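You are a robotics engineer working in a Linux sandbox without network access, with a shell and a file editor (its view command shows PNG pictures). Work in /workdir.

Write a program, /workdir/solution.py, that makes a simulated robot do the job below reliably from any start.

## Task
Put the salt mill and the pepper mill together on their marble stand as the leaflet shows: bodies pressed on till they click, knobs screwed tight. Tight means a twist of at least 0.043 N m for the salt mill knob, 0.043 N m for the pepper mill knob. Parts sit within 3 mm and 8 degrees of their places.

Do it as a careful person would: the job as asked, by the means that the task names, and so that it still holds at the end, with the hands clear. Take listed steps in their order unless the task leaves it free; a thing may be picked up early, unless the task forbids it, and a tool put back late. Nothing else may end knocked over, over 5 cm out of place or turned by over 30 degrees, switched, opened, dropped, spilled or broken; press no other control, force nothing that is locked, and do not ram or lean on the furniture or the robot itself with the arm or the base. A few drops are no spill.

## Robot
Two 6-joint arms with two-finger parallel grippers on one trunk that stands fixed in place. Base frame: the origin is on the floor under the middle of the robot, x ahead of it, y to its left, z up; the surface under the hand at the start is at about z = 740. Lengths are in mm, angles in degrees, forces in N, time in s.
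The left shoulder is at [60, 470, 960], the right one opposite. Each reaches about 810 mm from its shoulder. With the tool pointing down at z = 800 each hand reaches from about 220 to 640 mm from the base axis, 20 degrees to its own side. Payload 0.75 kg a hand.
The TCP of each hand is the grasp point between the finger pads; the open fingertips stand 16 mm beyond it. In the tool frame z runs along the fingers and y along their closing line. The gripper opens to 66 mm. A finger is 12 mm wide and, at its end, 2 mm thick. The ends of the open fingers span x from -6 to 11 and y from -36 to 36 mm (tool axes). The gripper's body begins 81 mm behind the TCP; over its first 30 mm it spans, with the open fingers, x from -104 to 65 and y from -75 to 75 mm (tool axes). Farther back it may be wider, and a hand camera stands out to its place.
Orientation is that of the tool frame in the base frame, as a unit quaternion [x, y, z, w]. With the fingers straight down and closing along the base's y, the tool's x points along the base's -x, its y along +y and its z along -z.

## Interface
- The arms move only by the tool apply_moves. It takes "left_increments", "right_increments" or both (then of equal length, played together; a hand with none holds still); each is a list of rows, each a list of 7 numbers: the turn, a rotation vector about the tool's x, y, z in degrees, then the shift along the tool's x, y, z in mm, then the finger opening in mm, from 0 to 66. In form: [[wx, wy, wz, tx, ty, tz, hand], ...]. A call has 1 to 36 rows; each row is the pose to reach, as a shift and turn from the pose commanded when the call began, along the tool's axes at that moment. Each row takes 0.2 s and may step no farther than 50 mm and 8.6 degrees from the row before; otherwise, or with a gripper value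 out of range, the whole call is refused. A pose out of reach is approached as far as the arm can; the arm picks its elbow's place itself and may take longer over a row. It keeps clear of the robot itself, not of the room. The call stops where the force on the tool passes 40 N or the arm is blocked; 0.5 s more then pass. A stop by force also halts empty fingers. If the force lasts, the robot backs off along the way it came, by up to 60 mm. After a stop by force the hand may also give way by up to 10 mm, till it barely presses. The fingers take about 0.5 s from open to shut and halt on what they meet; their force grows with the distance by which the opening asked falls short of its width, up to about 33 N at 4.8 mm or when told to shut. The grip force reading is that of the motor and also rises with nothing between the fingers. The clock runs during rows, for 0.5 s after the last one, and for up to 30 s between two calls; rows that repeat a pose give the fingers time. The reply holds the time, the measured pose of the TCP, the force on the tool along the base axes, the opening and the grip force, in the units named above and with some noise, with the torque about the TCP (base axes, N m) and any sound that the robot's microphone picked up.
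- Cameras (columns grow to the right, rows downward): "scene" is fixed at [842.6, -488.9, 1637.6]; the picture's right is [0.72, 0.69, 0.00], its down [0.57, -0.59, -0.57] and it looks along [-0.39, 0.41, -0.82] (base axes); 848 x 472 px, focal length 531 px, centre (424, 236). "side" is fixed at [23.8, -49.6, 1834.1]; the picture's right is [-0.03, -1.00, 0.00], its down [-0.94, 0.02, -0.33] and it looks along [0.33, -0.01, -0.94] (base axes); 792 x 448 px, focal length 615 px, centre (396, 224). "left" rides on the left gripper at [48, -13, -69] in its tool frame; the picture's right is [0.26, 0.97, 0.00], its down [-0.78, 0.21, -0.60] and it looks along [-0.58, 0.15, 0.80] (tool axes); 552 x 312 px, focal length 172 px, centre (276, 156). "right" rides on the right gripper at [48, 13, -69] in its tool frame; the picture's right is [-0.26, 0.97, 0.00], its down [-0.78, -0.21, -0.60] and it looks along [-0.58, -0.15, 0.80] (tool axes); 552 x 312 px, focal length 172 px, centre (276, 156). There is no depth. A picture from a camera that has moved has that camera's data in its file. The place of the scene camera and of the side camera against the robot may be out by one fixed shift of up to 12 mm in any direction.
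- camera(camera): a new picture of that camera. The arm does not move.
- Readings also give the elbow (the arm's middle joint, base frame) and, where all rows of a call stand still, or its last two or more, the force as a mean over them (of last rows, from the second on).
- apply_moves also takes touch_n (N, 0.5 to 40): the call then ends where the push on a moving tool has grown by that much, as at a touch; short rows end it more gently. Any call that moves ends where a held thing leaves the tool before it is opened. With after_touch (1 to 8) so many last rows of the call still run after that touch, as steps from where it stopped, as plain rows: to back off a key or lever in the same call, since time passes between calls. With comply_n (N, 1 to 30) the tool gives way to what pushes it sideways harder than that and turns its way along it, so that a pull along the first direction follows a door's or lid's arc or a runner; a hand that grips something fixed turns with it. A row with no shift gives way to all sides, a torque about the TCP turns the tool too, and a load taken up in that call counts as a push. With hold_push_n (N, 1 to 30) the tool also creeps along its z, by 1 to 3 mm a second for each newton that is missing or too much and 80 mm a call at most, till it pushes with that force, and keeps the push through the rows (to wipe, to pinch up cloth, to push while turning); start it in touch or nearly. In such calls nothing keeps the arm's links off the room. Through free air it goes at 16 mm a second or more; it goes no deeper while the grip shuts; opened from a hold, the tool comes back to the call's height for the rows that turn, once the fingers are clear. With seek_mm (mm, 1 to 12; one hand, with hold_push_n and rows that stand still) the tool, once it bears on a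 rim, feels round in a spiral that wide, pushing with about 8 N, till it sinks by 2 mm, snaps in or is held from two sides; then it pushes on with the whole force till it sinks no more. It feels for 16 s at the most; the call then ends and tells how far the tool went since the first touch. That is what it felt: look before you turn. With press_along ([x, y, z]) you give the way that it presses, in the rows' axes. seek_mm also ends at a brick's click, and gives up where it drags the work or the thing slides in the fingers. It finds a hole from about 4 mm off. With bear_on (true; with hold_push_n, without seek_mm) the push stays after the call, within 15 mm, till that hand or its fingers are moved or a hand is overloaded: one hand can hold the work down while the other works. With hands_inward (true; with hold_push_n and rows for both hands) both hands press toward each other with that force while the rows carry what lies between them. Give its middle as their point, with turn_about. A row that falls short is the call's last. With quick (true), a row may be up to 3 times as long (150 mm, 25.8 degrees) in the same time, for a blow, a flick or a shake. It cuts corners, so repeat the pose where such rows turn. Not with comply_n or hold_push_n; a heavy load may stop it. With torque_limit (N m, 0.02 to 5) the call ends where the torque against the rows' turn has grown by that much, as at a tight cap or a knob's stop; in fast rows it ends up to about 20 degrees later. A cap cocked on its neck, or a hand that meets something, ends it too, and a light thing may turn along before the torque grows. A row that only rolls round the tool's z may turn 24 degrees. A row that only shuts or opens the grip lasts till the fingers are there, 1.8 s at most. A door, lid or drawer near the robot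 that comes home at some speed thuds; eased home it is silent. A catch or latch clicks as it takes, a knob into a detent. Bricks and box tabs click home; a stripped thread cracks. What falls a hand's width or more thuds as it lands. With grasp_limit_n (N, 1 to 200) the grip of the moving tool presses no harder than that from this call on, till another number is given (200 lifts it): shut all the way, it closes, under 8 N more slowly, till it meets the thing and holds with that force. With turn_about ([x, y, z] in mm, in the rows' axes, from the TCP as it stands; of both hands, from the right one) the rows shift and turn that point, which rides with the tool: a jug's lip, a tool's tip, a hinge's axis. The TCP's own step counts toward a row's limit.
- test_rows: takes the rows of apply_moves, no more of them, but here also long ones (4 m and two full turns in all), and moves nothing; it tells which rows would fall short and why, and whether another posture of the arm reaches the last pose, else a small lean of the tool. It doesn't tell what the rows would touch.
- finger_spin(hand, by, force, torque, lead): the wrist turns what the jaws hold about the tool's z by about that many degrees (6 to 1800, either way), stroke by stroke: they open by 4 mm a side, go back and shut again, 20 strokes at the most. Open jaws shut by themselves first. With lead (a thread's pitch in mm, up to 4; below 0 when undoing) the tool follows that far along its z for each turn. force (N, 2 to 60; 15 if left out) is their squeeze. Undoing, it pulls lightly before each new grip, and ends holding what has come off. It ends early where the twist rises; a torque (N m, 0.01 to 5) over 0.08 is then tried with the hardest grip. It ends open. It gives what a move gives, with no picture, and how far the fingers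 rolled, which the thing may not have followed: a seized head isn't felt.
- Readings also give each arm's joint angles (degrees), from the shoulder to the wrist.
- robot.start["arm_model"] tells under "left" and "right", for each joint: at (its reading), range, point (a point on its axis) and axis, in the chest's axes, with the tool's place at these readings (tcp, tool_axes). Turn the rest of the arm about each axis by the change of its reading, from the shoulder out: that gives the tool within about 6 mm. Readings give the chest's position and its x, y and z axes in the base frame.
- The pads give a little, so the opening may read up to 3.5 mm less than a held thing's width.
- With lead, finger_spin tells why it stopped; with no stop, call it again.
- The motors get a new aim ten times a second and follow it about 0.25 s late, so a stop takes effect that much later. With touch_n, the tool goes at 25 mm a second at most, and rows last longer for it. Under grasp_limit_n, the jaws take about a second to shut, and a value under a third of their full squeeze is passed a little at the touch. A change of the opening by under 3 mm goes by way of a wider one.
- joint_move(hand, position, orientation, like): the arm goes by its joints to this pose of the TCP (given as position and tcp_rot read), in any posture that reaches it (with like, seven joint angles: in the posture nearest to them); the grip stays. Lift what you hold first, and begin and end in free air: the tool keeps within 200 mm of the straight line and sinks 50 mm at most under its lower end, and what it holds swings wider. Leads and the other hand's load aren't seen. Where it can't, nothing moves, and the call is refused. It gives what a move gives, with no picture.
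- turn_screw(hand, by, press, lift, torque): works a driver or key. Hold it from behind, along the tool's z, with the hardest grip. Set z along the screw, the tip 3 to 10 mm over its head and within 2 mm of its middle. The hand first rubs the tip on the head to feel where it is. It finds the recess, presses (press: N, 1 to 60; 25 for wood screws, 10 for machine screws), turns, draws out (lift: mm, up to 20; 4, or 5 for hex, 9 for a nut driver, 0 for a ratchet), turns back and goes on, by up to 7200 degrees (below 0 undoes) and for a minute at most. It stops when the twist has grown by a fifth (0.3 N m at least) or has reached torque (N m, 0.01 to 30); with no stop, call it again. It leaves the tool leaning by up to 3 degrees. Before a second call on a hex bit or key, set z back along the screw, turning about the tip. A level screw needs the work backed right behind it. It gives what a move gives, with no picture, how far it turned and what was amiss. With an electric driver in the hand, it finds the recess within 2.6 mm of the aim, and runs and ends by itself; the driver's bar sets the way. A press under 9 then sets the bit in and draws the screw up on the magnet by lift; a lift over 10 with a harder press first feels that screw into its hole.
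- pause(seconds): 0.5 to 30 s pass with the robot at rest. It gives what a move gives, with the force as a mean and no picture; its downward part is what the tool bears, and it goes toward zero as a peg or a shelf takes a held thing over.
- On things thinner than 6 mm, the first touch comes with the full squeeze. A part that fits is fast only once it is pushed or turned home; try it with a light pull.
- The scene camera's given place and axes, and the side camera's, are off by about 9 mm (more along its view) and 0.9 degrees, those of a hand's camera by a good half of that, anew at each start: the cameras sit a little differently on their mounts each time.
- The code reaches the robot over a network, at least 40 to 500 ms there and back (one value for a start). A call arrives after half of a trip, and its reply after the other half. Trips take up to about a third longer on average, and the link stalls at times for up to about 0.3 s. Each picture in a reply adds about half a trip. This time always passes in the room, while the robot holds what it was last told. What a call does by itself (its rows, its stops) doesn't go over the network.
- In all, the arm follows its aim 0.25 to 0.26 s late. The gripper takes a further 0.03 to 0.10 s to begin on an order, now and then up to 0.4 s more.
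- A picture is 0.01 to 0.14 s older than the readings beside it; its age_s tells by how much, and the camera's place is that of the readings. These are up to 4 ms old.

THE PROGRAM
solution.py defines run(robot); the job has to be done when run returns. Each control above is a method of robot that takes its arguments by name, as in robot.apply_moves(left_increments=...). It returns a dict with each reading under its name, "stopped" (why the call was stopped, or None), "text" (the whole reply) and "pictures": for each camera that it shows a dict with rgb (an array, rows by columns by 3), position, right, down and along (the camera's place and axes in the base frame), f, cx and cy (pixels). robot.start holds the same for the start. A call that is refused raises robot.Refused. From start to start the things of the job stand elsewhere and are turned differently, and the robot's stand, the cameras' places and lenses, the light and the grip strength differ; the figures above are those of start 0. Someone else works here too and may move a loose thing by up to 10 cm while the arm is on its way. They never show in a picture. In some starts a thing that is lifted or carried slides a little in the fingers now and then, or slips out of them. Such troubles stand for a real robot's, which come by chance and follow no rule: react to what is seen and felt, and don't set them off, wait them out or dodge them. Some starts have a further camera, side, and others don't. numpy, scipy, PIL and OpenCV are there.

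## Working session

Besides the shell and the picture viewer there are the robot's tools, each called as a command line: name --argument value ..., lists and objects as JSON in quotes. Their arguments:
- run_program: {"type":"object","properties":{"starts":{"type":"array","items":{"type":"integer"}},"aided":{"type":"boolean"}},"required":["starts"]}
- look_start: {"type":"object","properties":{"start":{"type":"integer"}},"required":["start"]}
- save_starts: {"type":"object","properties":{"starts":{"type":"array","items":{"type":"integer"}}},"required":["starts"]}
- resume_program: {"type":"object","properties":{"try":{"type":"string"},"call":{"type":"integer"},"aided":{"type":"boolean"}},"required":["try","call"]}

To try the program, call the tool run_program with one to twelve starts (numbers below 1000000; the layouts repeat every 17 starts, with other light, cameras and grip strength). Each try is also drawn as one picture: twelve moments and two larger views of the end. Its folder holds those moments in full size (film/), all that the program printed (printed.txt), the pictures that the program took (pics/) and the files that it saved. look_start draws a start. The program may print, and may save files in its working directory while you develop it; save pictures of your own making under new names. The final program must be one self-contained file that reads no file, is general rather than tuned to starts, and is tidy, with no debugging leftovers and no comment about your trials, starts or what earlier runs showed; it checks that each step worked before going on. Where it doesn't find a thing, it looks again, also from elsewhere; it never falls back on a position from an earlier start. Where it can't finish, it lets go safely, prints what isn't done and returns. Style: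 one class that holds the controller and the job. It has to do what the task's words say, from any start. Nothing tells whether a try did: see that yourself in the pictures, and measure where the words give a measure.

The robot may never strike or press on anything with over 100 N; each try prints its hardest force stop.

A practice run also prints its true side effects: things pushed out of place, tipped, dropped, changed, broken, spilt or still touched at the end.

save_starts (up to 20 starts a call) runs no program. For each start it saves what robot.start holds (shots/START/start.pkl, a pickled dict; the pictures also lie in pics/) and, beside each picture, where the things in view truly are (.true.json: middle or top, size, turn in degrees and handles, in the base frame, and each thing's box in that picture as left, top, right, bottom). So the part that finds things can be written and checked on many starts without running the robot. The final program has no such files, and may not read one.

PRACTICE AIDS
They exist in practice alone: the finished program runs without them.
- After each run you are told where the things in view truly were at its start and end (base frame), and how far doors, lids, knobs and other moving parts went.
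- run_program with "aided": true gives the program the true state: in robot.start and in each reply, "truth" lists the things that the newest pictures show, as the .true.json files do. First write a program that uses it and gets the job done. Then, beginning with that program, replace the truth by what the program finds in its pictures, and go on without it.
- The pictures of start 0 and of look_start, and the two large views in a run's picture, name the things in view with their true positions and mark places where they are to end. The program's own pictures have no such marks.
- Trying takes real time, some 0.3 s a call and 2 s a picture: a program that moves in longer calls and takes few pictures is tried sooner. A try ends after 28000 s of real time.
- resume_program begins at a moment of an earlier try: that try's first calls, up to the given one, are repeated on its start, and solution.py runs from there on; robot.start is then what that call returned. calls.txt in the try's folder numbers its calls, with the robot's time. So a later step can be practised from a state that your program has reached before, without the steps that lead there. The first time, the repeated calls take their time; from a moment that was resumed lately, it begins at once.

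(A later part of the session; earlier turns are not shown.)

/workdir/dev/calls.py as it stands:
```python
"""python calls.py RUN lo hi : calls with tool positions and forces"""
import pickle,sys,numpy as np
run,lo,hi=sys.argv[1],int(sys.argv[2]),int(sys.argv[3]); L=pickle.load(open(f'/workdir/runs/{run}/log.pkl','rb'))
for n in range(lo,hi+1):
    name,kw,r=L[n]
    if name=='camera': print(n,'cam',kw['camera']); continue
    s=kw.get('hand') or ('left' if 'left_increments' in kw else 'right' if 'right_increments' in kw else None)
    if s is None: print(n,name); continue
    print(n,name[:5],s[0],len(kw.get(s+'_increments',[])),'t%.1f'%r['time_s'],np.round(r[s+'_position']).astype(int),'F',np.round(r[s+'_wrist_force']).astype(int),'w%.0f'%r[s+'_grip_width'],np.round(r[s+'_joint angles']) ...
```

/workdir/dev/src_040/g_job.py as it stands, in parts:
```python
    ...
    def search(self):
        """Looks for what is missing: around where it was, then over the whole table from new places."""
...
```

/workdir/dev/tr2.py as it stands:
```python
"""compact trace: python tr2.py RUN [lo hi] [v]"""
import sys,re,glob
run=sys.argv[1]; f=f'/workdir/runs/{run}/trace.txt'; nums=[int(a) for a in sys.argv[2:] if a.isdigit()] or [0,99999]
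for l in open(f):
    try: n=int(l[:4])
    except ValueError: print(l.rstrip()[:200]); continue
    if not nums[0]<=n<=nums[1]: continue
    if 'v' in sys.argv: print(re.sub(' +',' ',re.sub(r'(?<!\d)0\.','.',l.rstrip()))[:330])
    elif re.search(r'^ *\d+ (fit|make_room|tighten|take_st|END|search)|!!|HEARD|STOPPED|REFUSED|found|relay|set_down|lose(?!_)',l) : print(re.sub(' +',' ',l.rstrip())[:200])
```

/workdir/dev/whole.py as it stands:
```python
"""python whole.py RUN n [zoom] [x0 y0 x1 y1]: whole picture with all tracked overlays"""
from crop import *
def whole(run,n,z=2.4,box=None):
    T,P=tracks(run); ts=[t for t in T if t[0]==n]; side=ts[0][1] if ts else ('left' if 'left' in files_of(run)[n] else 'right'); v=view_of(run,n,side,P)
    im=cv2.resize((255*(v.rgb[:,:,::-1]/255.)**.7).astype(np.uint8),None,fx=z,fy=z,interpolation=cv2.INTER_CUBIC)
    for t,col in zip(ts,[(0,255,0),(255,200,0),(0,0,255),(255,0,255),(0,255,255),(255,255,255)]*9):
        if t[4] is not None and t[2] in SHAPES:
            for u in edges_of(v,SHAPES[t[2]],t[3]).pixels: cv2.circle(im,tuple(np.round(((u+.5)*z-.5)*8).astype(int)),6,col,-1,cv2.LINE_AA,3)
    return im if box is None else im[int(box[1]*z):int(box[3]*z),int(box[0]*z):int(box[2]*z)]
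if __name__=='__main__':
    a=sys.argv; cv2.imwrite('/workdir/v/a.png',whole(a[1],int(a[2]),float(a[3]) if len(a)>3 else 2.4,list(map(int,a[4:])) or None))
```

```bash
cd /workdir/dev; python tr2.py 040_start134 630 900 v | cut -c1-240; cat mz.py multi.py | head -50
```

```text
 630 . >157.2:156.9(.2,F4) >153.1:153.3(.3,F4) >149.0:148.2(.2,F5)
 630 lower Pspring shaft 34
 640 . >136.7:137.1(.5,F4) >125.2:125.1(.2,F4) >113.7:114.1(.3,F4) >102.1:102.6(.7,F4) >90.6:91.3(.8,F5) >79.1:79.5(1.2,F4) >67.6:68.3(.7,F4) >56.0:57.2(.6,F4) >44.5:45.3(.8,F4) >33.0:33.5(.7,F4)
 643 inspect Pspring
 645 . r:stan.45 r:Pfoo.49 r:Psha.32 r:Prin.50 r:Pspr.27 l:Psha.42 => [-.83 .69] h22.9 l4.2
 647 . r:stan.41 r:Pfoo.49 r:Psha.37 r:Prin.46 r:Pspr.26 l:Psha.43 => [-.6 .59] h22.8 l3.7
 652 fit body salt [t1077 r1652 c345]
 652 fell_into_place body salt [t1077 r1652 c345]
 652 . noplan
 652 relay Sbody [t1077 r1654 c346]
 652 . noplan
 652 . noplan
 652 . noplan
 652 . noplan
 652 . noplan
 652 . noplan
 652 . noplan
 652 . noplan
 652 . plan l t-105 o65 c14.9
 652 . plan l t75 o65 c7.0
 652 . plan l t-105 o65 c14.9
 652 . noplan
 652 . plan l t-105 o65 c15.3
 652 . plan l t-35 o65 c1.5
 652 pick Sbody
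 657 . l:Sbod.08
 657 lose Sbody
 657 !! the body is not where it was
 660 fit body salt [t1105 r1701 c362]
 660 fell_into_place body salt [t1105 r1701 c362]
 660 search [t1105 r1701 c362]
 699 identify
 699 found Sbod.23/92 missing []
 699 close_looks Sbody 40
 699 . view
 703 . r:Psha.52 r:Ssha.58 r:Pspr.28 r:Prin.52 r:Pfoo.52 r:Srin.50 r:stan.44 r:Sfoo.54 r:Pkno.43 r:Sbus.41 r:Sbod.03 => Sbody [302.9 -38.5 765.5] l92
 703 . view
 709 . l:Ssha.31 l:Sspr.32 l:Srin.59 l:Sfoo.52 l:stan.50 l:Pspr.43 l:Prin.42 l:Pfoo.24 l:Pkno.41 l:Sbod.03 => Sbody [302.9 -38.5 765.5] l92
 713 lose Sbody
 713 found Sbod.21/93 missing []
 713 close_looks Sbody 40
 713 . view
 716 . l:Stop.20 l:Sbod.23 => Sbody [318.4 411.3 765.9] l93
 716 . NOVIEW
 716 . view
 720 . l:Sbod.25 => Sbody [317.9 411.3 765.4] l93
 722 lose Sbody
 722 found Sbod.12/92 missing []
 722 . plan l t55 o65 c1.5
 722 pick Sbody [t1214 r1844 c395]
 732 . l:Sbod.28 l:Sbod.20 l:Sbod.10
 732 lose Sbody
 732 !! the body is not between the fingers
 737 fit body salt [t1246 r1868 c395]
 737 fell_into_place body salt [t1246 r1868 c395]
 737 search [t1246 r1868 c395]
 766 identify
 766 found Sbod.06/90 missing []
 766 close_looks Sbody 40
 766 . view
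 769 . l:Stop.16 l:Sbod.30 => Sbody [319.1 412.2 768.2] l91
 769 . NOVIEW
 769 . view
 773 . l:Sbod.37 => Sbody [318.8 412. 767.8] l91
 775 lose Sbody
 775 found Sbod.26/91 missing []
 775 . plan l t55 o65 c2.2
 775 pick Sbody [t1301 r1941 c410]
 781 . l:Sbod.23 l:Sbod.08
 781 lose Sbody
 781 !! the body is not where it was
 785 fit body salt [t1322 r1956 c411]
 785 fell_into_place body salt [t1322 r1956 c411]
 785 search [t1322 r1956 c411]
 823 identify
 823 found Sbod.20/91 missing []
 823 close_looks Sbody 40
 823 . view
 826 . l:Stop.15 l:Sbod.30 => Sbody [319.1 412.2 768.3] l91
 826 . NOVIEW
 826 . view
 830 . l:Sbod.33 => Sbody [318.8 412.1 767.9] l91
 832 lose Sbody
 832 found Sbod.08/90 missing []
 832 close_looks Sbody 40
 832 . view
 835 . l:Stop.21 l:Sbod.26 => Sbody [320. 412.5 766.7] l90
 835 . NOVIEW
 835 . view
 839 . l:Sbod.12 => Sbody [320. 412.5 766.7] l90
 841 lose Sbody
 841 found Sbod.07/88 missing []
 841 . plan l t50 o65 c1.4
 841 pick Sbody [t1410 r2082 c438]
 845 . l:Sbod.22
 845 !! the body has to be taken another way
 847 fit body salt [t1429 r2095 c438]
 847 fell_into_place body salt [t1429 r2095 c438]
 847 . plan l t55 o65 c1.5
 847 pick Sbody [t1429 r2098 c439]
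 859 . l:Sbod.15 l:Sbod.16 l:Sbod.18
 859 lose Sbody
 859 !! the body is not between the fingers
 864 fit body salt [t1454 r2114 c440]
 864 fell_into_place body salt [t1454 r2114 c440]
 864 search [t1454 r2114 c440]
 893 identify
 893 found Sbod.03/90 missing []
 893 close_looks Sbody 40
 893 . view
 896 . l:Stop.14 l:Sbod.28 => Sbody [318.6 412.3 768.3] l90
 896 . NOVIEW
 896 . view
 900 . l:Sbod.37 => Sbody [318.2 412. 767.8] l91
"""python mz.py kind half RUN:n :n ... : crops centred on a tracked kind, raw | overlaid, 4 a row (each n snaps to the camera call at or before it)"""
from whole import *
kind,half=sys.argv[1],int(sys.argv[2]); ims=[]
for a in sys.argv[3:]:
    p=a.split(':'); last=p[0] or last; n=int(p[1]); T,P=tracks(last)
    n=max(t[0] for t in T if t[0]<=n and t[2]==kind); t=[t for t in T if t[0]==n and t[2]==kind][-1]
    v=view_of(last,n,t[1],P); c=project(v,apply(t[3],SHAPES[kind].middle)[None])[0].round().astype(int); c=np.clip(c,half,[552-half,312-half])
    box=[c[0]-half,c[1]-half,c[0]+half,c[1]+half]; z=380/(2*half)
    raw=cv2.resize(v.rgb[box[1]:box[3],box[0]:box[2],::-1],(380,380),interpolation=cv2.INTER_CUBIC); im=cv2.resize(whole(last,n,z,box),(380,380))
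    cv2.putText(im,'%s:%d %s %.2f'%(last[-3:],n,t[1][0],t[4] or 0),(5,20),0,.6,(0,0,255),2); ims+= [raw,im]
while len(ims)%4: ims.append(0*ims[0])
cv2.imwrite('/workdir/v/a.png',np.vstack([np.hstack(ims[i:i+4]) for i in range(0,len(ims),4)]))
"""python multi.py RUN:n[:x0,y0,x1,y1] ... : several overlaid pictures, two a row"""
from whole import *
ims=[]
for a in sys.argv[1:]:
    p=a.split(':'); box=list(map(int,p[2].split(','))) if len(p)>2 else None
    z=1.4 if box is None else min(772/(box[2]-box[0]),436/(box[3]-box[1]))
    im=whole(p[0] if '_' in p[0] else last,int(p[1]),z,box); last=p[0] if '_' in p[0] else last
    c=np.zeros((437,773,3),np.uint8); c[:im.shape[0],:im.shape[1]]=im[:437,:773]; cv2.putText(c,last[-2:]+':'+p[1],(5,20),0,.7,(0,0,255),2); ims.append(c)
if len(ims)%2: ims.append(0*ims[0])
cv2.imwrite('/workdir/v/a.png',np.vstack([np.hstack(ims[i:i+2]) for i in range(0,len(ims),2)]))
```

```bash
cd /workdir/dev; export OMP_NUM_THREADS=1 OPENBLAS_NUM_THREADS=1; nohup python snapall.py 040_start134 1560 > /tmp/s134.txt 2>&1 &
cd /workdir/dev; python multi.py 040_start134:657 657 716 720 727 729 731 769 773 2>&1 | tail -3; python calls.py 040_start134 722 733 | cut -c1-160; python tr2.py 040_start134 0 220 v | grep -E "Sbod|Sbody" | cut -c1-300 | head; python tr2.py 040_start134 900 960 v | cut -c1-200
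```

```text
    im=whole(p[0] if '_' in p[0] else last,int(p[1]),z,box); last=p[0] if '_' in p[0] else last
                                               ~^^^
IndexError: list index out of range
722 pause
723 apply l 1 t1224.4 [ 268  474 1040] F [ 4 -1 -2] w66 [  0 -28   0 121  -2  88   2] []  
724 joint l 0 t1226.6 [363 326 844] F [-7  5  3] w66 [ 36  31   0  98 -18  86 -20] [368 323 847]  
725 pause
726 cam left
727 apply l 7 t1230.8 [354 361 800] F [ 3 -2  4] w66 [ 31  31   0 107 -17  74 -20] []  
728 cam left
729 apply l 3 t1232.8 [346 373 780] F [ 0 -1  4] w66 [ 30  32   0 110 -18  69 -20] []  
730 cam left
731 apply l 1 t1234.4 [344 376 775] F [ 2 -1  4] w66 [ 29  32   0 111 -18  68 -19] []  
732 apply l 1 t1236.1 [344 376 775] F [-1  0  5] w53 [ 29  32   0 111 -18  68 -19] []  
733 apply l 1 t1237.1 [344 376 775] F [-5  2  2] w53 [ 29  32   0 111 -18  68 -19] []  
 101 found Ssha.28 Psha.38 Pfoo.52 Sfoo.29 Ptop.57 Stop.18 Sbus.35 Pbus.16/35 Pbod.44/89 Sbod.12/91 Pkno.36 Skno.23 Prin.44 Srin.40/4 Sspr.26 Pspr.17 missing []
 140 close_looks Sbody 40
 143 . l:Sbod.20 => Sbody [318.2 409.6 766.9] l91
 147 . l:Sbod.30 => Sbody [318.2 409.6 766.8] l91
 188 lose Sbody
 188 found Stop.35 Srin.51 Sfoo.31 Pbus.25/35 Pbod.46/90 Sbod.18/92 Skno.14 Sspr.32 Pspr.23 missing []
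 188 close_looks Sbody 40
 191 . l:stan.44 l:Ssha.23 l:Sbod.35 => Sbody [301.6 36.4 766.5] l93
 196 . r:stan.45 r:Sbod.02 => Sbody [301.6 36.3 766.5] l93
 198 lose Sbody
 900 . l:Sbod.37 => Sbody [318.2 412. 767.8] l91
 902 lose Sbody
 902 found Sbod.04/91 missing []
 902 close_looks Sbody 40
 902 . view
 905 . l:Stop.16 l:Sbod.27 => Sbody [319.1 412.5 766.2] l91
 905 . NOVIEW
 905 . view
 909 . l:Sbod.24 => Sbody [318.8 412.6 765.9] l91
 911 lose Sbody
 911 found Sbod.15/91 missing []
 911 . plan l t55 o65 c2.2
 911 pick Sbody [t1532 r2222 c465]
 924 . l:Sbod.19 l:Sbod.13 l:Sbod.08 w50.2
 927 . l:Sbod.18
 927 insert left Sbody [t1559 r2244 c465]
 930 . view
 935 . l:Sbod.07 l:Sbod.12 RECAP.00
 936 . r:stan.39 r:Sfoo.45 r:Ssha.38 r:Srin.42 r:Sspr.19 r:Sbod.28 r:Sbod.24 RECAP.00
 936 . => [.03 1.13] h188.7 l1.3
 938 . >175.0:175.9(.4,F1) l:Sbod.17 l:Sbod.25 RECAP.00
 939 . r:stan.35 r:Sfoo.45 r:Ssha.38 r:Srin.46 r:Sspr.16 r:Sbod.21 r:Sbod.07 RECAP.00
 939 . => [-.32 .54] h175.7 l.3
 940 . >166.0:166.1(.6,F4)
 940 thread Sbody 157 shaft 5
 942 . >161.0:160.7(.8,F5) l:Sbod.26 l:Sbod.11 RECAP.00
 943 . r:stan.36 r:Sfoo.42 r:Ssha.39 r:Srin.49 r:Sspr.19 r:Sbod.38 => [-4.05 1.41] h157.6 l2.4
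 946 . >161.0:157.0(1.0,F-4) l:Sbod.36 r:stan.36 r:Sfoo.39 r:Ssha.37 r:Srin.54 r:Sspr.16 r:Sbod.35 => [.52 1.61] h157.1 l.9
 948 . >161.0:160.4(.8,F-4) l:Sbod.24 l:Sbod.10 RECAP.00
 949 . r:stan.36 r:Sfoo.39 r:Ssha.35 r:Srin.52 r:Sspr.13 r:Sbod.32 => [ .04 -.35] h160.9 l.3
 953 . >157.0:160.9(1.5,F3) >153.0:155.3(1.2,F2) >149.0:152.1(.7,F5) l:Sbod.26 l:Sbod.49 RECAP.49
 954 . r:stan.36 r:Sfoo.46 r:Ssha.38 r:Srin.51 r:Sspr.17 r:Sbod.19 r:Sbod.17 RECAP.00
 954 . => [2.21 3.42] h151.0 l2.2
 954 lower Sbody shaft 29.50
```

```bash
cd /workdir/dev; export OMP_NUM_THREADS=1 OPENBLAS_NUM_THREADS=1; python multi.py 040_start134:657 x:716 x:726 x:728 x:730 x:773 2>&1 | tail -3
```

```text
(no output)
```

View /workdir/v/a.png

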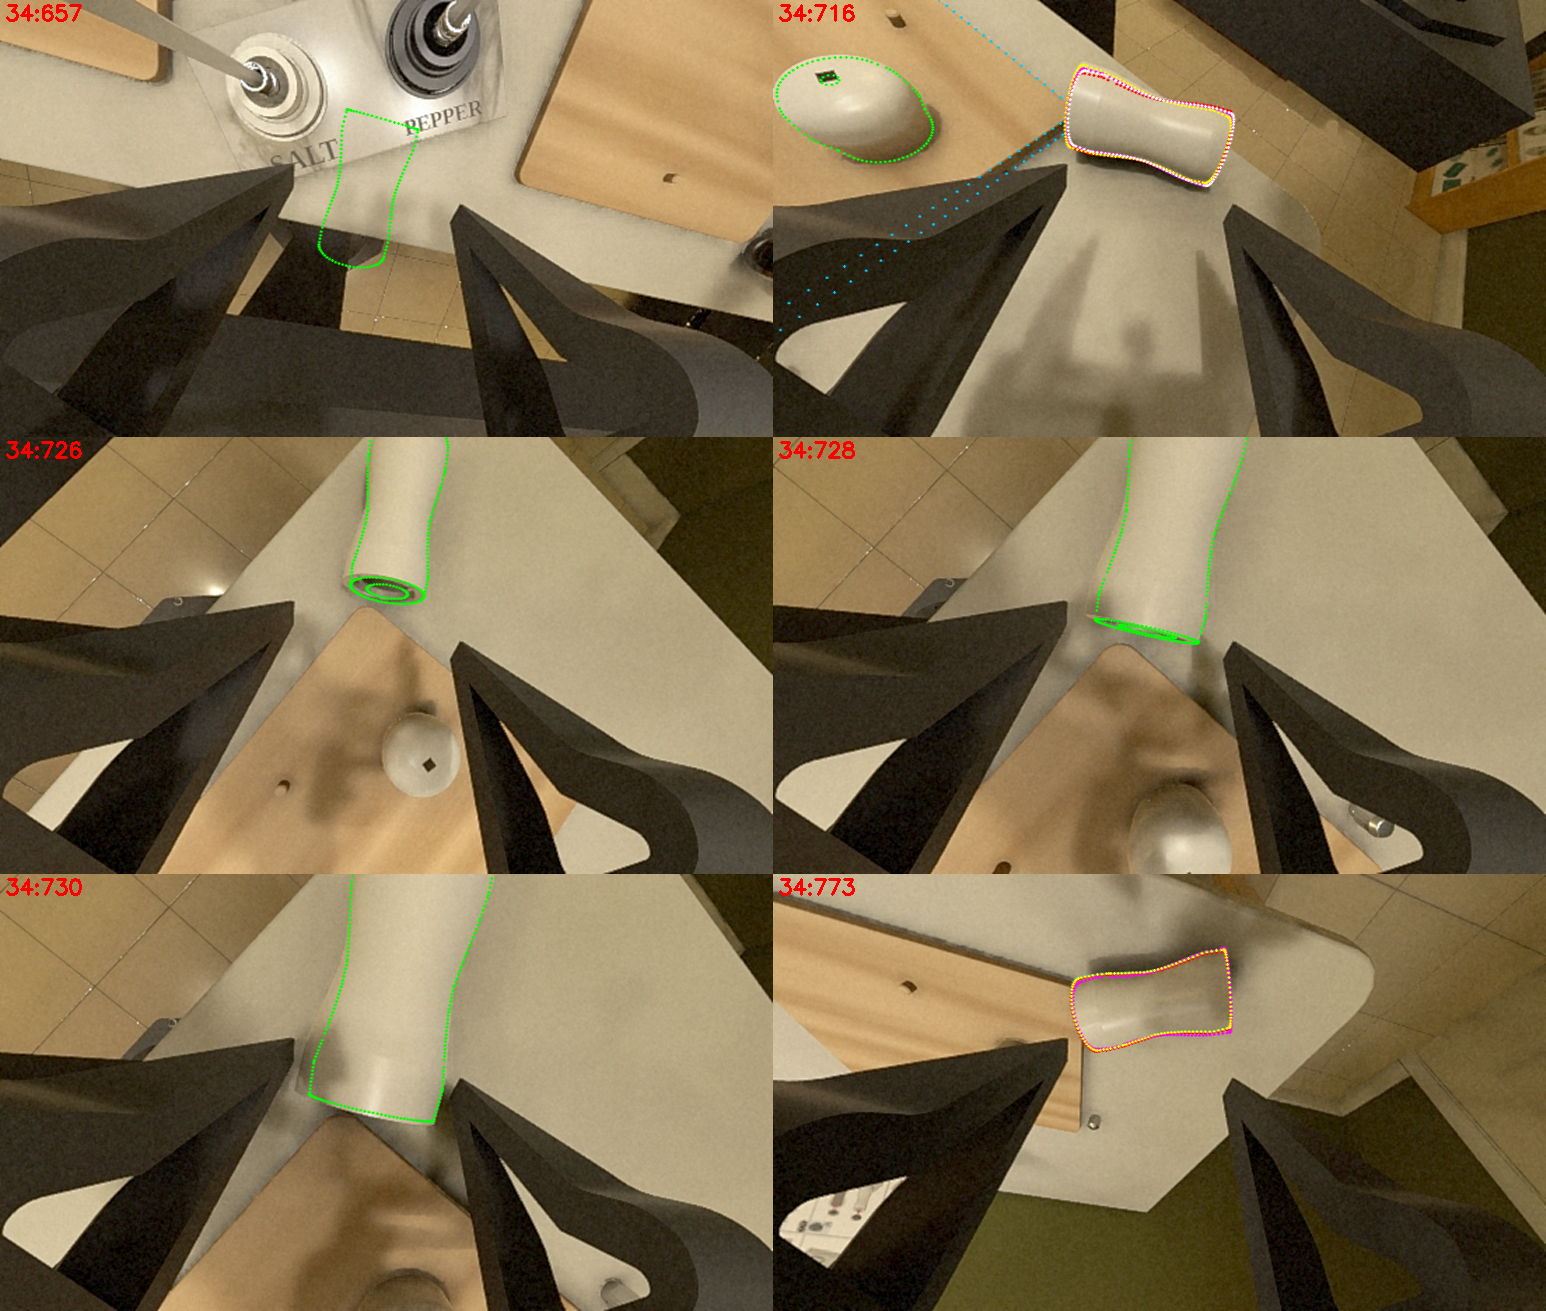

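```bash
cd /workdir/dev; grep -n -E "!!|STOPPED|HEARD thud" /workdir/runs/040_start131/trace.txt /workdir/runs/040_start122/trace.txt /workdir/runs/040_start127/trace.txt /workdir/runs/040_start133/trace.txt /workdir/runs/040_start124/trace.txt /workdir/runs/040_start119/trace.txt /workdir/runs/040_start125/trace.txt /workdir/runs/040_start121/trace.txt /workdir/runs/040_start135/trace.txt /workdir/runs/040_start130/trace.txt| sed 's/.*040_start//; s/.trace.txt:[0-9]*:/ /' | tr -s ' ' | cut -c1-100
```

```text
131 229 !! the foot is not where it was
131 682 !! the body is not where it was
131 753 !! the body is not where it was
131 807 STOPPED stopped (right hand): the force on the tool passed its limit at 40 N (the readings a
131 822 STOPPED stopped (right hand): the force on the tool passed its limit at 40 N (the readings a
131 835 !! the body is not where it was
131 891 STOPPED stopped (right hand): the force on the tool passed its limit at 40 N (the readings a
131 909 !! the body is not between the fingers
131 973 STOPPED stopped (right hand): the force on the tool passed its limit at 40 N (the readings a
131 988 STOPPED stopped (right hand): the force on the tool passed its limit at 40 N (the readings a
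131 997 !! the body has to be taken another way
131 1259 !! the top cannot be brought to its place
131 1447 !! the top is not where it was
131 1531 !! the top is not where it was
122 439 !! the ring has to be taken another way
122 693 !! the body is not between the fingers
122 1051 !! the top is not where it was
122 1115 !! the top has to be taken another way
122 1133 !! the top cannot be put down as it is held
122 1136 !! the top cannot be put down as it is held
122 1136 !! the top cannot be put down as it is held
122 1136 !! the top cannot be put down as it is held
122 1136 !! the top cannot be put down as it is held
122 1136 !! the top cannot be put down as it is held
122 1136 !! the top cannot be put down as it is held
122 1136 !! the top cannot be put down as it is held
122 1136 !! the top cannot be put down as it is held
122 1136 !! the top cannot be put down as it is held
122 1136 !! the top cannot be put down as it is held
122 1136 !! the top cannot be put down as it is held
122 1136 !! the top cannot be put down as it is held
122 1136 !! the top cannot be put down as it is held
122 1136 !! the top cannot be put down as it is held
122 1136 !! the top cannot be put down as it is held
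122 1136 !! the top cannot be put down as it is held
122 1146 !! the top is not where it was
122 1229 !! the top is not where it was
127 115 STOPPED stopped (right hand): the force on the tool passed its limit at 40 N (the readings a
127 122 STOPPED stopped (right hand): the force on the tool passed its limit at 40 N (the readings a
127 379 STOPPED stopped (right hand): the force on the tool passed its limit at 40 N (the readings a
127 799 !! the bush is not where it was
127 877 !! the bush cannot be put down as it is held
127 879 !! the bush cannot be put down as it is held
127 879 !! the bush cannot be put down as it is held
127 879 !! the bush cannot be put down as it is held
127 879 !! the bush cannot be put down as it is held
127 879 !! the bush cannot be put down as it is held
127 879 !! the bush cannot be put down as it is held
127 879 !! the bush cannot be put down as it is held
127 879 !! the bush cannot be put down as it is held
127 879 !! the bush cannot be put down as it is held
127 879 !! the bush cannot be put down as it is held
127 879 !! the bush cannot be put down as it is held
127 879 !! the bush cannot be put down as it is held
127 879 !! the bush cannot be put down as it is held
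127 879 !! the bush cannot be put down as it is held
127 879 !! the bush cannot be put down as it is held
127 879 !! the bush cannot be put down as it is held
127 879 !! the bush cannot be put down as it is held
127 879 !! the bush cannot be put down as it is held
127 879 !! the bush cannot be put down as it is held
127 879 !! the bush cannot be put down as it is held
127 879 !! the bush cannot be put down as it is held
127 879 !! the bush cannot be put down as it is held
127 879 !! the bush cannot be put down as it is held
127 879 !! the bush cannot be put down as it is held
127 879 !! the bush cannot be put down as it is held
127 879 !! the bush cannot be put down as it is held
127 879 !! the bush cannot be put down as it is held
127 879 !! the bush cannot be put down as it is held
127 879 !! the bush cannot be put down as it is held
127 879 !! the bush cannot be put down as it is held
127 879 !! the bush cannot be put down as it is held
127 879 !! the bush cannot be put down as it is held
127 879 !! the bush cannot be put down as it is held
127 879 !! the bush cannot be put down as it is held
127 879 !! the bush cannot be put down as it is held
127 879 !! the bush cannot be put down as it is held
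127 879 !! the bush cannot be put down as it is held
127 879 !! the bush cannot be put down as it is held
127 879 !! the bush cannot be put down as it is held
127 879 !! the bush cannot be put down as it is held
127 879 !! the bush cannot be put down as it is held
127 879 !! the bush cannot be put down as it is held
127 891 !! the bush is not where it was
127 977 !! the bush is not where it was
127 1039 STOPPED stopped (left hand): the force on the tool passed its limit at 40 N (the readings a
127 1599 STOPPED stopped in row 1 (left hand): the held thing left the tool; the commanded pose is n
127 1599 !! stopped in row 1 (left hand): the held thing left the tool; the commanded pose is now th
127 1689 !! the fingers have missed the top
133 127 STOPPED stopped (right hand): the force on the tool passed its limit at 40 N (the readings a
133 1437 !! the fingers have missed the top
133 1534 !! the fingers have missed the top
124 669 !! the body swivels in the fingers
124 954 !! the body swivels in the fingers
119 546 !! the spring is not in its place
119 1346 !! the knob is not where it was
119 1427 !! the knob cannot be put down as it is held
119 1429 !! the knob cannot be put down as it is held
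119 1429 !! the knob cannot be put down as it is held
119 1429 !! the knob cannot be put down as it is held
119 1429 !! the knob cannot be put down as it is held
119 1429 !! the knob cannot be put down as it is held
119 1429 !! the knob cannot be put down as it is held
119 1429 !! the knob cannot be put down as it is held
119 1429 !! the knob cannot be put down as it is held
119 1429 !! the knob cannot be put down as it is held
119 1429 !! the knob cannot be put down as it is held
119 1429 !! the knob cannot be put down as it is held
119 1429 !! the knob cannot be put down as it is held
119 1429 !! the knob cannot be put down as it is held
119 1429 !! the knob cannot be put down as it is held
119 1429 !! the knob cannot be put down as it is held
119 1429 !! the knob cannot be put down as it is held
119 1429 !! the knob cannot be put down as it is held
119 1429 !! the knob cannot be put down as it is held
119 1429 !! the knob cannot be put down as it is held
119 1429 !! the knob cannot be put down as it is held
119 1429 !! the knob cannot be put down as it is held
119 1429 !! the knob cannot be put down as it is held
119 1429 !! the knob cannot be put down as it is held
119 1429 !! the knob cannot be put down as it is held
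119 1429 !! the knob cannot be put down as it is held
119 1429 !! the knob cannot be put down as it is held
119 1429 !! the knob cannot be put down as it is held
119 1429 !! the knob cannot be put down as it is held
119 1429 !! the knob cannot be put down as it is held
119 1429 !! the knob cannot be put down as it is held
119 1429 !! the knob cannot be put down as it is held
119 1429 !! the knob cannot be put down as it is held
119 1564 HEARD thud
119 1569 !! the knob is not in its place
125 552 !! the spring has to be taken another way
125 557 !! the spring has to be taken another way
125 562 !! the spring has to be taken another way
125 1032 !! the knob cannot be brought to its place
125 1420 !! the knob is not where it was
121 488 !! the ring cannot be put down as it is held
121 640 !! the spring has to be taken another way
121 673 !! the spring has to be taken another way
121 675 !! the spring cannot be brought to its place
121 1515 !! the knob is not where it was
135 531 !! the spring has to be taken another way
135 809 !! the bush cannot be put down as it is held
135 819 HEARD thud
135 821 !! the bush is not where it was
135 1120 !! the bush cannot be brought to its place
135 1173 !! the bush has to be taken another way
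135 1187 !! the bush is not between the fingers
135 1248 !! the bush cannot be brought to its place
135 1292 !! the bush cannot be brought to its place
135 1318 !! the bush cannot be brought to its place
135 1354 !! the bush cannot be brought to its place
130 371 !! the ring is not where it was
130 488 STOPPED stopped in row 6 (right hand): the held thing left the tool; the commanded pose is n
130 488 !! the ring slipped out of the fingers
130 1491 !! the knob is not where it was
```

```bash
cd /workdir/dev; python tr2.py 040_start131 670 1015 v | grep -v -E "noplan|\. view|fell_into|identify|search|lose" | cut -c1-230; python calls.py 040_start131 805 808 | cut -c1-170; python calls.py 040_start131 905 910 | cut -c1-170;  python calls.py 040_start122 691 694 | cut -c1-170
```

```text
 674 fit body salt [t968 r1714 c288]
 674 relay Sbody [t968 r1714 c288]
 674 . plan l t105 o65 c7.3
 674 . plan l t50 o65 c1.6
 674 pick Sbody
 682 . l:Sbod.34 l:Sbod.52 l:Sbod.06
 682 !! the body is not where it was
 686 fit body salt [t995 r1754 c299]
 719 found Sbod.29/90 missing []
 722 . l:Sbod.42 => Sbody [603.5 343.1 766.5] l90
 722 . NOVIEW
 726 . l:Sbod.47 => Sbody [603.3 342.8 766.5] l91
 728 found Sbod.38/91 missing []
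 728 relay Sbody [t1051 r1826 c314]
 728 . plan l t105 o65 c7.3
 728 . plan l t50 o65 c1.6
 728 pick Sbody
 739 . l:Sbod.26 l:Sbod.38 l:Sbod.17 w49.5
 742 . l:Sbod.08
 742 set_down left
 753 . l:Sbod.18 l:Sbod.11
 753 !! the body is not where it was
 755 fit body salt [t1100 r1888 c324]
 797 found Sbod.28/84 missing []
 800 . l:Sbus.36 l:Sbod.31 => Sbody [362.2 306.4 779.1] l84
 806 . r:Sbus.38 r:Sbod.16 => Sbody [362.2 306.4 779.1] l84
 807 STOPPED stopped (right hand): the force on the tool passed its limit at 40 N (the readings are from after the stop); the commanded pose is now the measured one
 812 found Sbod.26/90 missing []
 815 . l:Sbus.35 l:Sbod.40 => Sbody [362.8 305.7 779. ] l90
 821 . r:Sbus.31 r:Sbod.35 => Sbody [362.9 305.8 779.3] l91
 822 STOPPED stopped (right hand): the force on the tool passed its limit at 40 N (the readings are from after the stop); the commanded pose is now the measured one
 827 found Sbod.31/90 missing []
 827 . plan l t45 o65 c.9
 827 pick Sbody [t1235 r2108 c378]
 835 . l:Sbod.30 l:Sbod.10 l:Sbod.08
 835 !! the body is not where it was
 839 fit body salt [t1270 r2133 c378]
 881 found Sbod.30/85 missing []
 884 . l:Sbus.34 l:Sbod.43 => Sbody [363.1 306.8 779.4] l85
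 890 . r:Sbus.32 r:Sbod.22 => Sbody [363.5 307. 779.9] l85
 891 STOPPED stopped (right hand): the force on the tool passed its limit at 40 N (the readings are from after the stop); the commanded pose is now the measured one
 893 REFUSED joint_move it found no way there; nothing moved
 897 found Sbod.29/84 missing []
 897 . plan l t45 o65 c1.3
 897 pick Sbody [t1359 r2265 c410]
 909 . l:Sbod.26 l:Sbus.00 l:Sbod.35 l:Sbod.21
 909 !! the body is not between the fingers
 914 fit body salt [t1394 r2294 c410]
 963 found Sbod.28/88 missing []
 966 . l:Sbus.35 l:Sbod.39 => Sbody [365.1 307.2 778.2] l88
 972 . r:Sbus.31 r:Sbod.22 => Sbody [365.1 307.2 778.2] l88
 973 STOPPED stopped (right hand): the force on the tool passed its limit at 40 N (the readings are from after the stop); the commanded pose is now the measured one
 978 found Sbod.30/89 missing []
 981 . l:Sbus.38 l:Sbod.36 => Sbody [364.3 306.3 778.5] l89
 987 . r:Sbus.44 r:Sbod.20 => Sbody [364.3 306.3 778.5] l89
 988 STOPPED stopped (right hand): the force on the tool passed its limit at 40 N (the readings are from after the stop); the commanded pose is now the measured one
 993 found Sbod.31/89 missing []
 993 . plan l t45 o65 c.8
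 993 pick Sbody [t1543 r2501 c466]
 997 . l:Sbod.32
 997 !! the body has to be taken another way
 999 fit body salt [t1569 r2517 c467]
 999 . plan l t50 o65 c1.2
 999 pick Sbody [t1569 r2520 c468]
1009 . l:Sbod.20 l:Sbod.07 l:Sbod.04 w49.9
1012 . l:Sbod.02
1012 insert left Sbody [t1585 r2537 c468]
805 pause
806 cam right
807 joint r 0 t1175.6 [343 200 853] F [-2 -5 -1] w32 [  71   57    0   55  -56   17 -121] [ 380  167 1052]  stopped (right hand): the force on the t
808 apply r 20 t1180.3 [362 194 959] F [ 5 17 -7] w32 [  70   48    0   56  -56   19 -122] []  
905 cam left
906 apply l 1 t1382.6 [360 350 793] F [-6  2  5] w65 [  3  16   0 142  83  32  35] []  
907 apply l 1 t1383.6 [360 351 792] F [-7  0  4] w65 [  3  16   0 142  83  32  34] []  
908 apply l 1 t1384.5 [362 350 793] F [-7 -1  1] w65 [  3  16   0 142  83  32  34] []  
909 apply l 1 t1385.8 [362 351 794] F [-5  0  4] w53 [  3  16   0 141  83  32  35] []  
910 apply l 1 t1386.8 [363 351 794] F [-4 -1  0] w53 [  3  16   0 141  83  32  34] []  
691 apply r 1 t913.2 [ 612 -456  772] F [-10  -3   4] w66 [ 13  44   0  93 -72  34 -91] []  
692 apply r 1 t914.0 [ 612 -455  772] F [2 0 2] w66 [ 13  44   0  93 -72  35 -90] []  
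693 apply r 1 t915.0 [ 611 -455  771] F [0 0 2] w53 [ 13  44   0  93 -72  35 -91] []  
694 apply r 1 t915.8 [ 611 -455  771] F [-6 -2  2] w53 [ 13  44   0  93 -72  35 -91] []  
```

```bash
cd /workdir/dev; python tr2.py 040_start133 1405 1545 v | cut -c1-250 | grep -v -E "^[0-9]+ \. (l|r):.*=> .* l[0-9.]+ *$" | head -40; python calls.py 040_start133 1425 1440 | cut -c1-170; python calls.py 040_start133 1530 1536 | cut -c1-170; python tr2.py 040_start127 1570 1700 v | cut -c1-250 | grep -v -E "^[0-9]+ \. (l|r):.*=> .* l[0-9.]+ *$" | head -40; python calls.py 040_start127 1594 1601 | cut -c1-170; python calls.py 040_start127 1684 1690 | cut -c1-170
```

```text
1407 . w50.5
1412 . TW .31 turns 6.4 gap 6.2
1417 . w50.0
1422 . TW .34 turns 6.6 gap 6.4
1427 . w49.3
1432 . TW .31 turns 6.8 gap 6.3
1437 !! the fingers have missed the top
1448 tighten salt [t1749 r3731 c320]
1448 . hold knob right stroke 75 c19
1460 . r:Stop.37 r:Skno.39 r:Stop.29 r:Skno.53 w16.2
1474 . TW .11 turns 6.8 gap 3.6
1480 . TW .18 turns 6.8 gap 2.2
1488 . TW .08 turns 6.8 gap 2.0
1490 . w50.8
1495 . TW .25 turns 7.0 gap 1.9
1498 . w50.5
1503 . TW .17 turns 7.2 gap 1.9
1506 . w50.2
1511 . TW .51 turns 7.4 gap 1.9
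1516 . w49.3
1521 . TW .45 turns 7.6 gap 1.9
1524 . w48.8
1529 . TW .09 turns 7.8 gap 1.9
1534 !! the fingers have missed the top
1545 tighten salt [t1898 r4169 c332]
1545 . hold knob right stroke 67 c19
1425 apply l 1 t1713.3 [498 170 886] F [-2  0  3] w62 [ 12  53   0  80 -92 -90  48] []  
1426 apply l 2 t1714.3 [498 170 888] F [14 -3 -9] w62 [ 12  52   0  80 -92 -89  48] []  
1427 apply l 1 t1715.5 [496 169 888] F [10 -2 -2] w49 [ 12  52   0  81 -92 -89  48] []  
1428 apply l 13 t1718.7 [484 147 892] F [ 1 -3 -1] w49 [ 37  35   0 123   0 -67  -3] []  
1429 apply l 1 t1720.6 [484 147 891] F [ 0  1 -2] w62 [ 37  35   0 123   0 -67  -4] []  
1430 apply l 12 t1723.8 [499 169 885] F [-12   2   5] w62 [ 12  52   0  81 -92 -88  48] []  
1431 cam left
1432 cam right
1433 apply l 1 t1725.3 [500 169 885] F [-12   2   4] w62 [ 12  52   0  80 -92 -88  49] []  
1434 apply l 1 t1726.1 [501 169 885] F [-13   2   5] w63 [ 12  53   0  79 -92 -89  49] []  
1435 apply l 1 t1726.9 [501 169 886] F [-12   2   4] w62 [ 12  53   0  79 -92 -89  49] []  
1436 apply l 1 t1727.7 [501 169 887] F [-8  1  4] w62 [ 12  53   0  79 -92 -89  49] []  
1437 apply l 1 t1730.7 [506 180 886] F [-6  5  3] w0 [ 11  53   0  79 -92 -90  49] []  
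1438 apply l 1 t1731.6 [507 181 886] F [ 2  2 -3] w0 [ 11  53   0  79 -92 -90  49] []  
1439 apply l 1 t1732.8 [508 181 886] F [11 -1 -6] w62 [ 11  53   0  79 -92 -90  49] []  
1440 apply l 7 t1734.8 [514 237 892] F [ 1 -1 -6] w62 [  4  52   0  79 -97 -95  49] []  
1530 apply l 1 t1874.4 [497 172 883] F [11 -2 -7] w63 [ 12  50   0  86 -89 -85  44] []  
1531 apply l 2 t1875.4 [498 171 889] F [ 9 -2 -8] w63 [ 12  49   0  87 -89 -85  44] []  
1532 apply l 1 t1876.2 [498 171 890] F [11 -2 -9] w63 [ 12  49   0  87 -89 -85  44] []  
1533 apply l 1 t1877.0 [498 171 890] F [11 -2 -9] w63 [ 12  49   0  87 -89 -85  44] []  
1534 apply l 1 t1878.7 [503 179 890] F [ 8  1 -7] w12 [ 11  49   0  87 -88 -85  44] []  
1535 apply l 1 t1879.5 [504 180 897] F [-10   2   3] w0 [ 11  49   0  85 -90 -86  46] []  
1536 apply l 1 t1881.6 [505 181 897] F [-4  0  2] w62 [ 11  49   0  85 -90 -86  46] []  
1571 . w50.5
1576 . TW .35 turns 6.2 gap .0
1581 . w50.5
1586 . TW .49 turns 6.5 gap .0
1591 . w49.6
1596 . TW .39 turns 6.7 gap .0
1599 STOPPED stopped in row 1 (left hand): the held thing left the tool; the commanded pose is now the measured one
1599 !! stopped in row 1 (left hand): the held thing left the tool; the commanded pose is now the measured one
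1610 tighten salt [t2009 r4237 c407]
1610 . hold knob right stroke 75 c17
1619 . r:Stop.37 r:Skno.35 r:Stop.26 r:Skno.20 w16.4
1639 . TW .04 turns 6.7 gap 1.0
1646 . TW .07 turns 6.7 gap 2.0
1654 . TW .09 turns 6.7 gap 2.0
1656 . w50.5
1661 . TW .24 turns 6.9 gap 1.2
1664 . w50.5
1669 . TW .40 turns 7.1 gap 1.3
1671 . w50.5
1676 . TW .51 turns 7.3 gap 1.3
1679 . w49.0
1684 . TW .39 turns 7.5 gap 1.3
1689 !! the fingers have missed the top
1700 tighten salt [t2142 r4594 c417]
1700 . hold knob right stroke 75 c17
1594 apply l 15 t1985.6 [540 180 899] F [-11   2   5] w63 [ 11  52   0  81 -82 -84  47] []  
1595 cam left
1596 cam right
1597 apply l 1 t1986.9 [536 181 897] F [ 2 -1  3] w63 [ 11  52   0  81 -82 -85  46] []  
1598 apply l 1 t1987.7 [536 180 898] F [-4  2  2] w63 [ 11  52   0  81 -82 -85  46] []  
1599 apply l 1 t1990.0 [542 190 897] F [ 5  0 -2] w9 [  9  52   0  81 -82 -85  47] []  stopped in row 1 (left hand): the held t
1600 apply l 1 t1990.8 [542 191 898] F [-2  0 -6] w0 [  9  52   0  81 -82 -86  46] []  
1601 apply l 1 t1992.0 [542 188 900] F [ 7  0 -7] w62 [ 10  52   0  81 -82 -86  46] []  
1684 cam right
1685 apply l 1 t2117.7 [537 178 898] F [-11   2   4] w62 [ 11  52   0  81 -82 -85  46] []  
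1686 apply l 1 t2118.5 [537 178 898] F [-5  0  3] w62 [ 11  52   0  81 -82 -85  46] []  
1687 apply l 1 t2119.3 [537 178 898] F [-4  0  2] w62 [ 11  52   0  81 -82 -85  46] []  
1688 apply l 1 t2120.1 [537 178 898] F [ 2 -1  1] w62 [ 11  52   0  81 -82 -85  46] []  
1689 apply l 1 t2123.0 [542 189 899] F [4 3 1] w0 [ 10  52   0  81 -82 -85  46] []  
1690 apply l 1 t2123.8 [542 190 899] F [-1  1 -2] w0 [ 10  52   0  81 -82 -85  46] []  
```

```bash
cd /workdir/runs; for r in 040_* 039_start103 039_start107 039_start109 039_start111; do python - $r <<'EOF'
import sys,re
out=''
for l in open(sys.argv[1]+'/trace.txt'):
    m=re.search(r'hold (\w+) (\w+) stroke (\d+)',l)
    if m: out+='\n%s %s %s: '%(sys.argv[1][-3:],m[1],m[3])
    m=re.search(r'TW (-?[\d.]+) turns ([\d.]+)',l)
    if m: out+='%d '%round(float(m[1])*100); last=m[2]
print(out,end='')
EOF
done | awk '{ if ($2=="knob") print; else { printf "%s %s %s n%d  %s %s %s ...", $1,$2,$3,NF-6,$4,$5,$6; for(i=NF-13;i<=NF;i++) printf " %s",$i; print "" } }' 2>/dev/null
```

```text
   n-6     ...Exception ignored on flushing sys.stdout:
BrokenPipeError: [Errno 32] Broken pipe
Exception ignored on flushing sys.stdout:
BrokenPipeError: [Errno 32] Broken pipe
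Exception ignored on flushing sys.stdout:
BrokenPipeError: [Errno 32] Broken pipe
Exception ignored on flushing sys.stdout:
BrokenPipeError: [Errno 32] Broken pipe
Exception ignored on flushing sys.stdout:
BrokenPipeError: [Errno 32] Broken pipe
Exception ignored on flushing sys.stdout:
BrokenPipeError: [Errno 32] Broken pipe
Exception ignored on flushing sys.stdout:
BrokenPipeError: [Errno 32] Broken pipe
Exception ignored on flushing sys.stdout:
BrokenPipeError: [Errno 32] Broken pipe
Exception ignored on flushing sys.stdout:
BrokenPipeError: [Errno 32] Broken pipe
Exception ignored on flushing sys.stdout:
BrokenPipeError: [Errno 32] Broken pipe
Exception ignored on flushing sys.stdout:
BrokenPipeError: [Errno 32] Broken pipe
Exception ignored on flushing sys.stdout:
BrokenPipeError: [Errno 32] Broken pipe
Exception ignored on flushing sys.stdout:
BrokenPipeError: [Errno 32] Broken pipe
Exception ignored on flushing sys.stdout:
BrokenPipeError: [Errno 32] Broken pipe
Exception ignored on flushing sys.stdout:
BrokenPipeError: [Errno 32] Broken pipe
```

```bash
cd /workdir/runs; cat > /workdir/dev/tw.py <<'EOF'
import sys,re
for run in sys.argv[1:]:
    S=[]
    for l in open(run+'/trace.txt'):
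        m=re.search(r'hold (\w+) (\w+) stroke (\d+)',l)
        if m: S.append([m[1],int(m[3]),[],[]])
        m=re.search(r'TW (-?[\d.]+) turns ([\d.]+) gap (-?[\d.]+)',l)
        if m: S[-1][2].append(round(float(m[1])*100)); S[-1][3].append(float(m[2]))
    for k,st,tw,tu in S:
        print(run[-3:],k,st,'idle',*tw[:3],'|',*(['%d'%t+('[%.0f]'%u if int(u)>int(p) else '') for t,u,p in zip(tw[3:],tu[3:],tu[2:]) if u>3.9]))
EOF
python /workdir/dev/tw.py 040_* 039_start103 039_start107 039_start109 039_start111
```

```text
119 top 120 idle 5 8 5 | 6[4] 2 0 0[5] -2 -2 2[6] 15 24 25[7] 17 18 27[8] 20
119 top 75 idle 3 -14 5 | 7[4] 5 3 12 6 9[5] 6 12 19 13 10[6] 15 31 32 36 38[7] 41 32 23 29 34[8]
121 top 120 idle 3 7 10 | 7[4] 5 0 5[5] 4 8 6[6] 13 19 15[7] 19 22 17[8] 25
121 top 97 idle 5 5 18 | 4[4] 0 4 6 0[5] 8 13 2[6] 13 6 17 19[7] 18 10 16 11[8] 23
122 top 120 idle 10 5 -6 | 11[4] 9 12 4[5] 13 2 11[6] 16 25 25[7] 20 19 16[8] 18
122 top 120 idle -2 0 10 | 2[4] 4 3 4[5] 5 9 6[6] 11 12 15[7] 17 5 18[8] 13
124 top 75 idle 13 23 23 | 19[4] 17 19 21 19 18[5] 15 17 18 20 23[6] 38 36 33 42 36[7] 30 39 37 26 33[8]
124 top 90 idle 12 8 12 | 11[4] -1 14 3 9[5] 8 17 9 10[6] 25 21 23 17[7] 16 20 28 27[8]
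125 top 105 idle 14 9 0 | 11[4] 8 8 12[5] 20 3 6 23[6] 22 30 29[7] 37 26 26 26[8]
125 top 105 idle 52 20 27 | 19[4] 8 9 16[5] 20 14 19 35[6] 37 27 38[7] 32 33 35 31[8] 26 38 35[9] 25 32 28 34[10] 38 39 30[11] 34 33 36[12] 41
127 knob 75 idle 14 2 7 | 14[4] 13 9 7 9 13[5] 12 9 7 15 28[6] 35 49 39
127 knob 75 idle 4 7 9 | 24 40[7] 51 39
127 knob 75 idle 9 12 10 | 41 32 53[8]
127 top 90 idle 15 17 23 | 16[4] 14 12 20 14[5] 20 19 17 26[6] 31 27 30 45[7] 29 32 37 39[8]
128 top 105 idle -6 1 6 | 7[4] 10 10 9[5] 6 4 13 8[6] 19 16 1[7] 24 26 12 27[8]
128 top 67 idle 2 8 1 | 11[4] 10 7 14 10 10[5] 11 4 20 5 7[6] 15 22 14 17 21 17[7] 25 16 13 21 11[8]
130 top 120 idle 11 1 8 | 10[4] 16 14 8[5] 7 11 10[6] 21 29 13[7] 30 27 19[8] 19
130 top 112 idle 14 17 13 | 6[4] 12 15 10[5] 17 15 9 38[6] 25 37 36[7] 28 27 32[8]
131 top 105 idle 11 15 8 | 8[4] 5 25 2[5] 6 12 4 19[6] 19 8 8[7] 23 37 18 15[8]
131 top 120 idle 10 6 5 | 2[4] 15 11 -1[5] 3 2 1[6] 18 21 19[7] 16 17 23[8] 31
133 knob 67 idle 0 7 6 | 3[4] 10 9 -1 6 6[5] 7 11 3 8 3[6] 18 31 34 31
133 knob 75 idle 11 18 8 | 25[7] 17 51 45 9
133 knob 67 idle 3 10 5 | 34[8] 18 40
133 top 97 idle 8 16 24 | 15[4] 24 14 9 22[5] 9 16 14[6] 29 37 36 24[7] 23 28 30 33[8]
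134 top 120 idle 7 6 18 | 0[4] 3 5 4[5] 4 5 2[6] 25 24 24[7] 19 14 26[8] 19
135 top 75 idle 8 9 12 | 18[4] 13 14 17 25 21[5] 11 15 13 18 7[6] 21 26 27 33 23[7] 37 27 29 30 29[8]
103 top 120 idle 11 10 10 | 13[4] 5 11 6[5] 4 8 9[6] 27 23 23[7] 9 11 28[8] 27
103 top 120 idle 4 13 5 | 16 20[9] 22
103 top 82 idle 21 16 13 | 12[4] 14 13 19 29[5] 23 22 24 32[6] 37 45 26 38 47[7] 41 39 37 36[8]
107 top 82 idle 25 12 19 | 21[4] 25 21 15 17[5] 17 19 26 14[6] 28 46 44 26 37[7] 32 35 42 34[8]
107 top 82 idle 8 7 15 | 18[4] 7 9 20 11[5] 14 17 16 10[6] 21 7 29 31 24[7] 29 35 28 26[8]
109 top 112 idle 10 7 14 | 1[4] -2 6 6[5] 4 4 8 12[6] 15 19 18[7] 25 12 15[8]
109 top 82 idle 10 12 13 | 16[4] 13 12 9 12[5] 11 2 17 13[6] 15 31 34 25 31[7] 27 28 32 28[8]
111 top 105 idle -4 -1 0 | 7[4] -1 5 5[5] 9 4 14 13[6] 18 22 20[7] 13 21 23 17[8]
111 top 75 idle -4 11 16 | 7[4] 20 14 9 18 17[5] 14 6 13 5 10[6] 25 23 23 28 23[7] 21 16 19 12 21[8]
```

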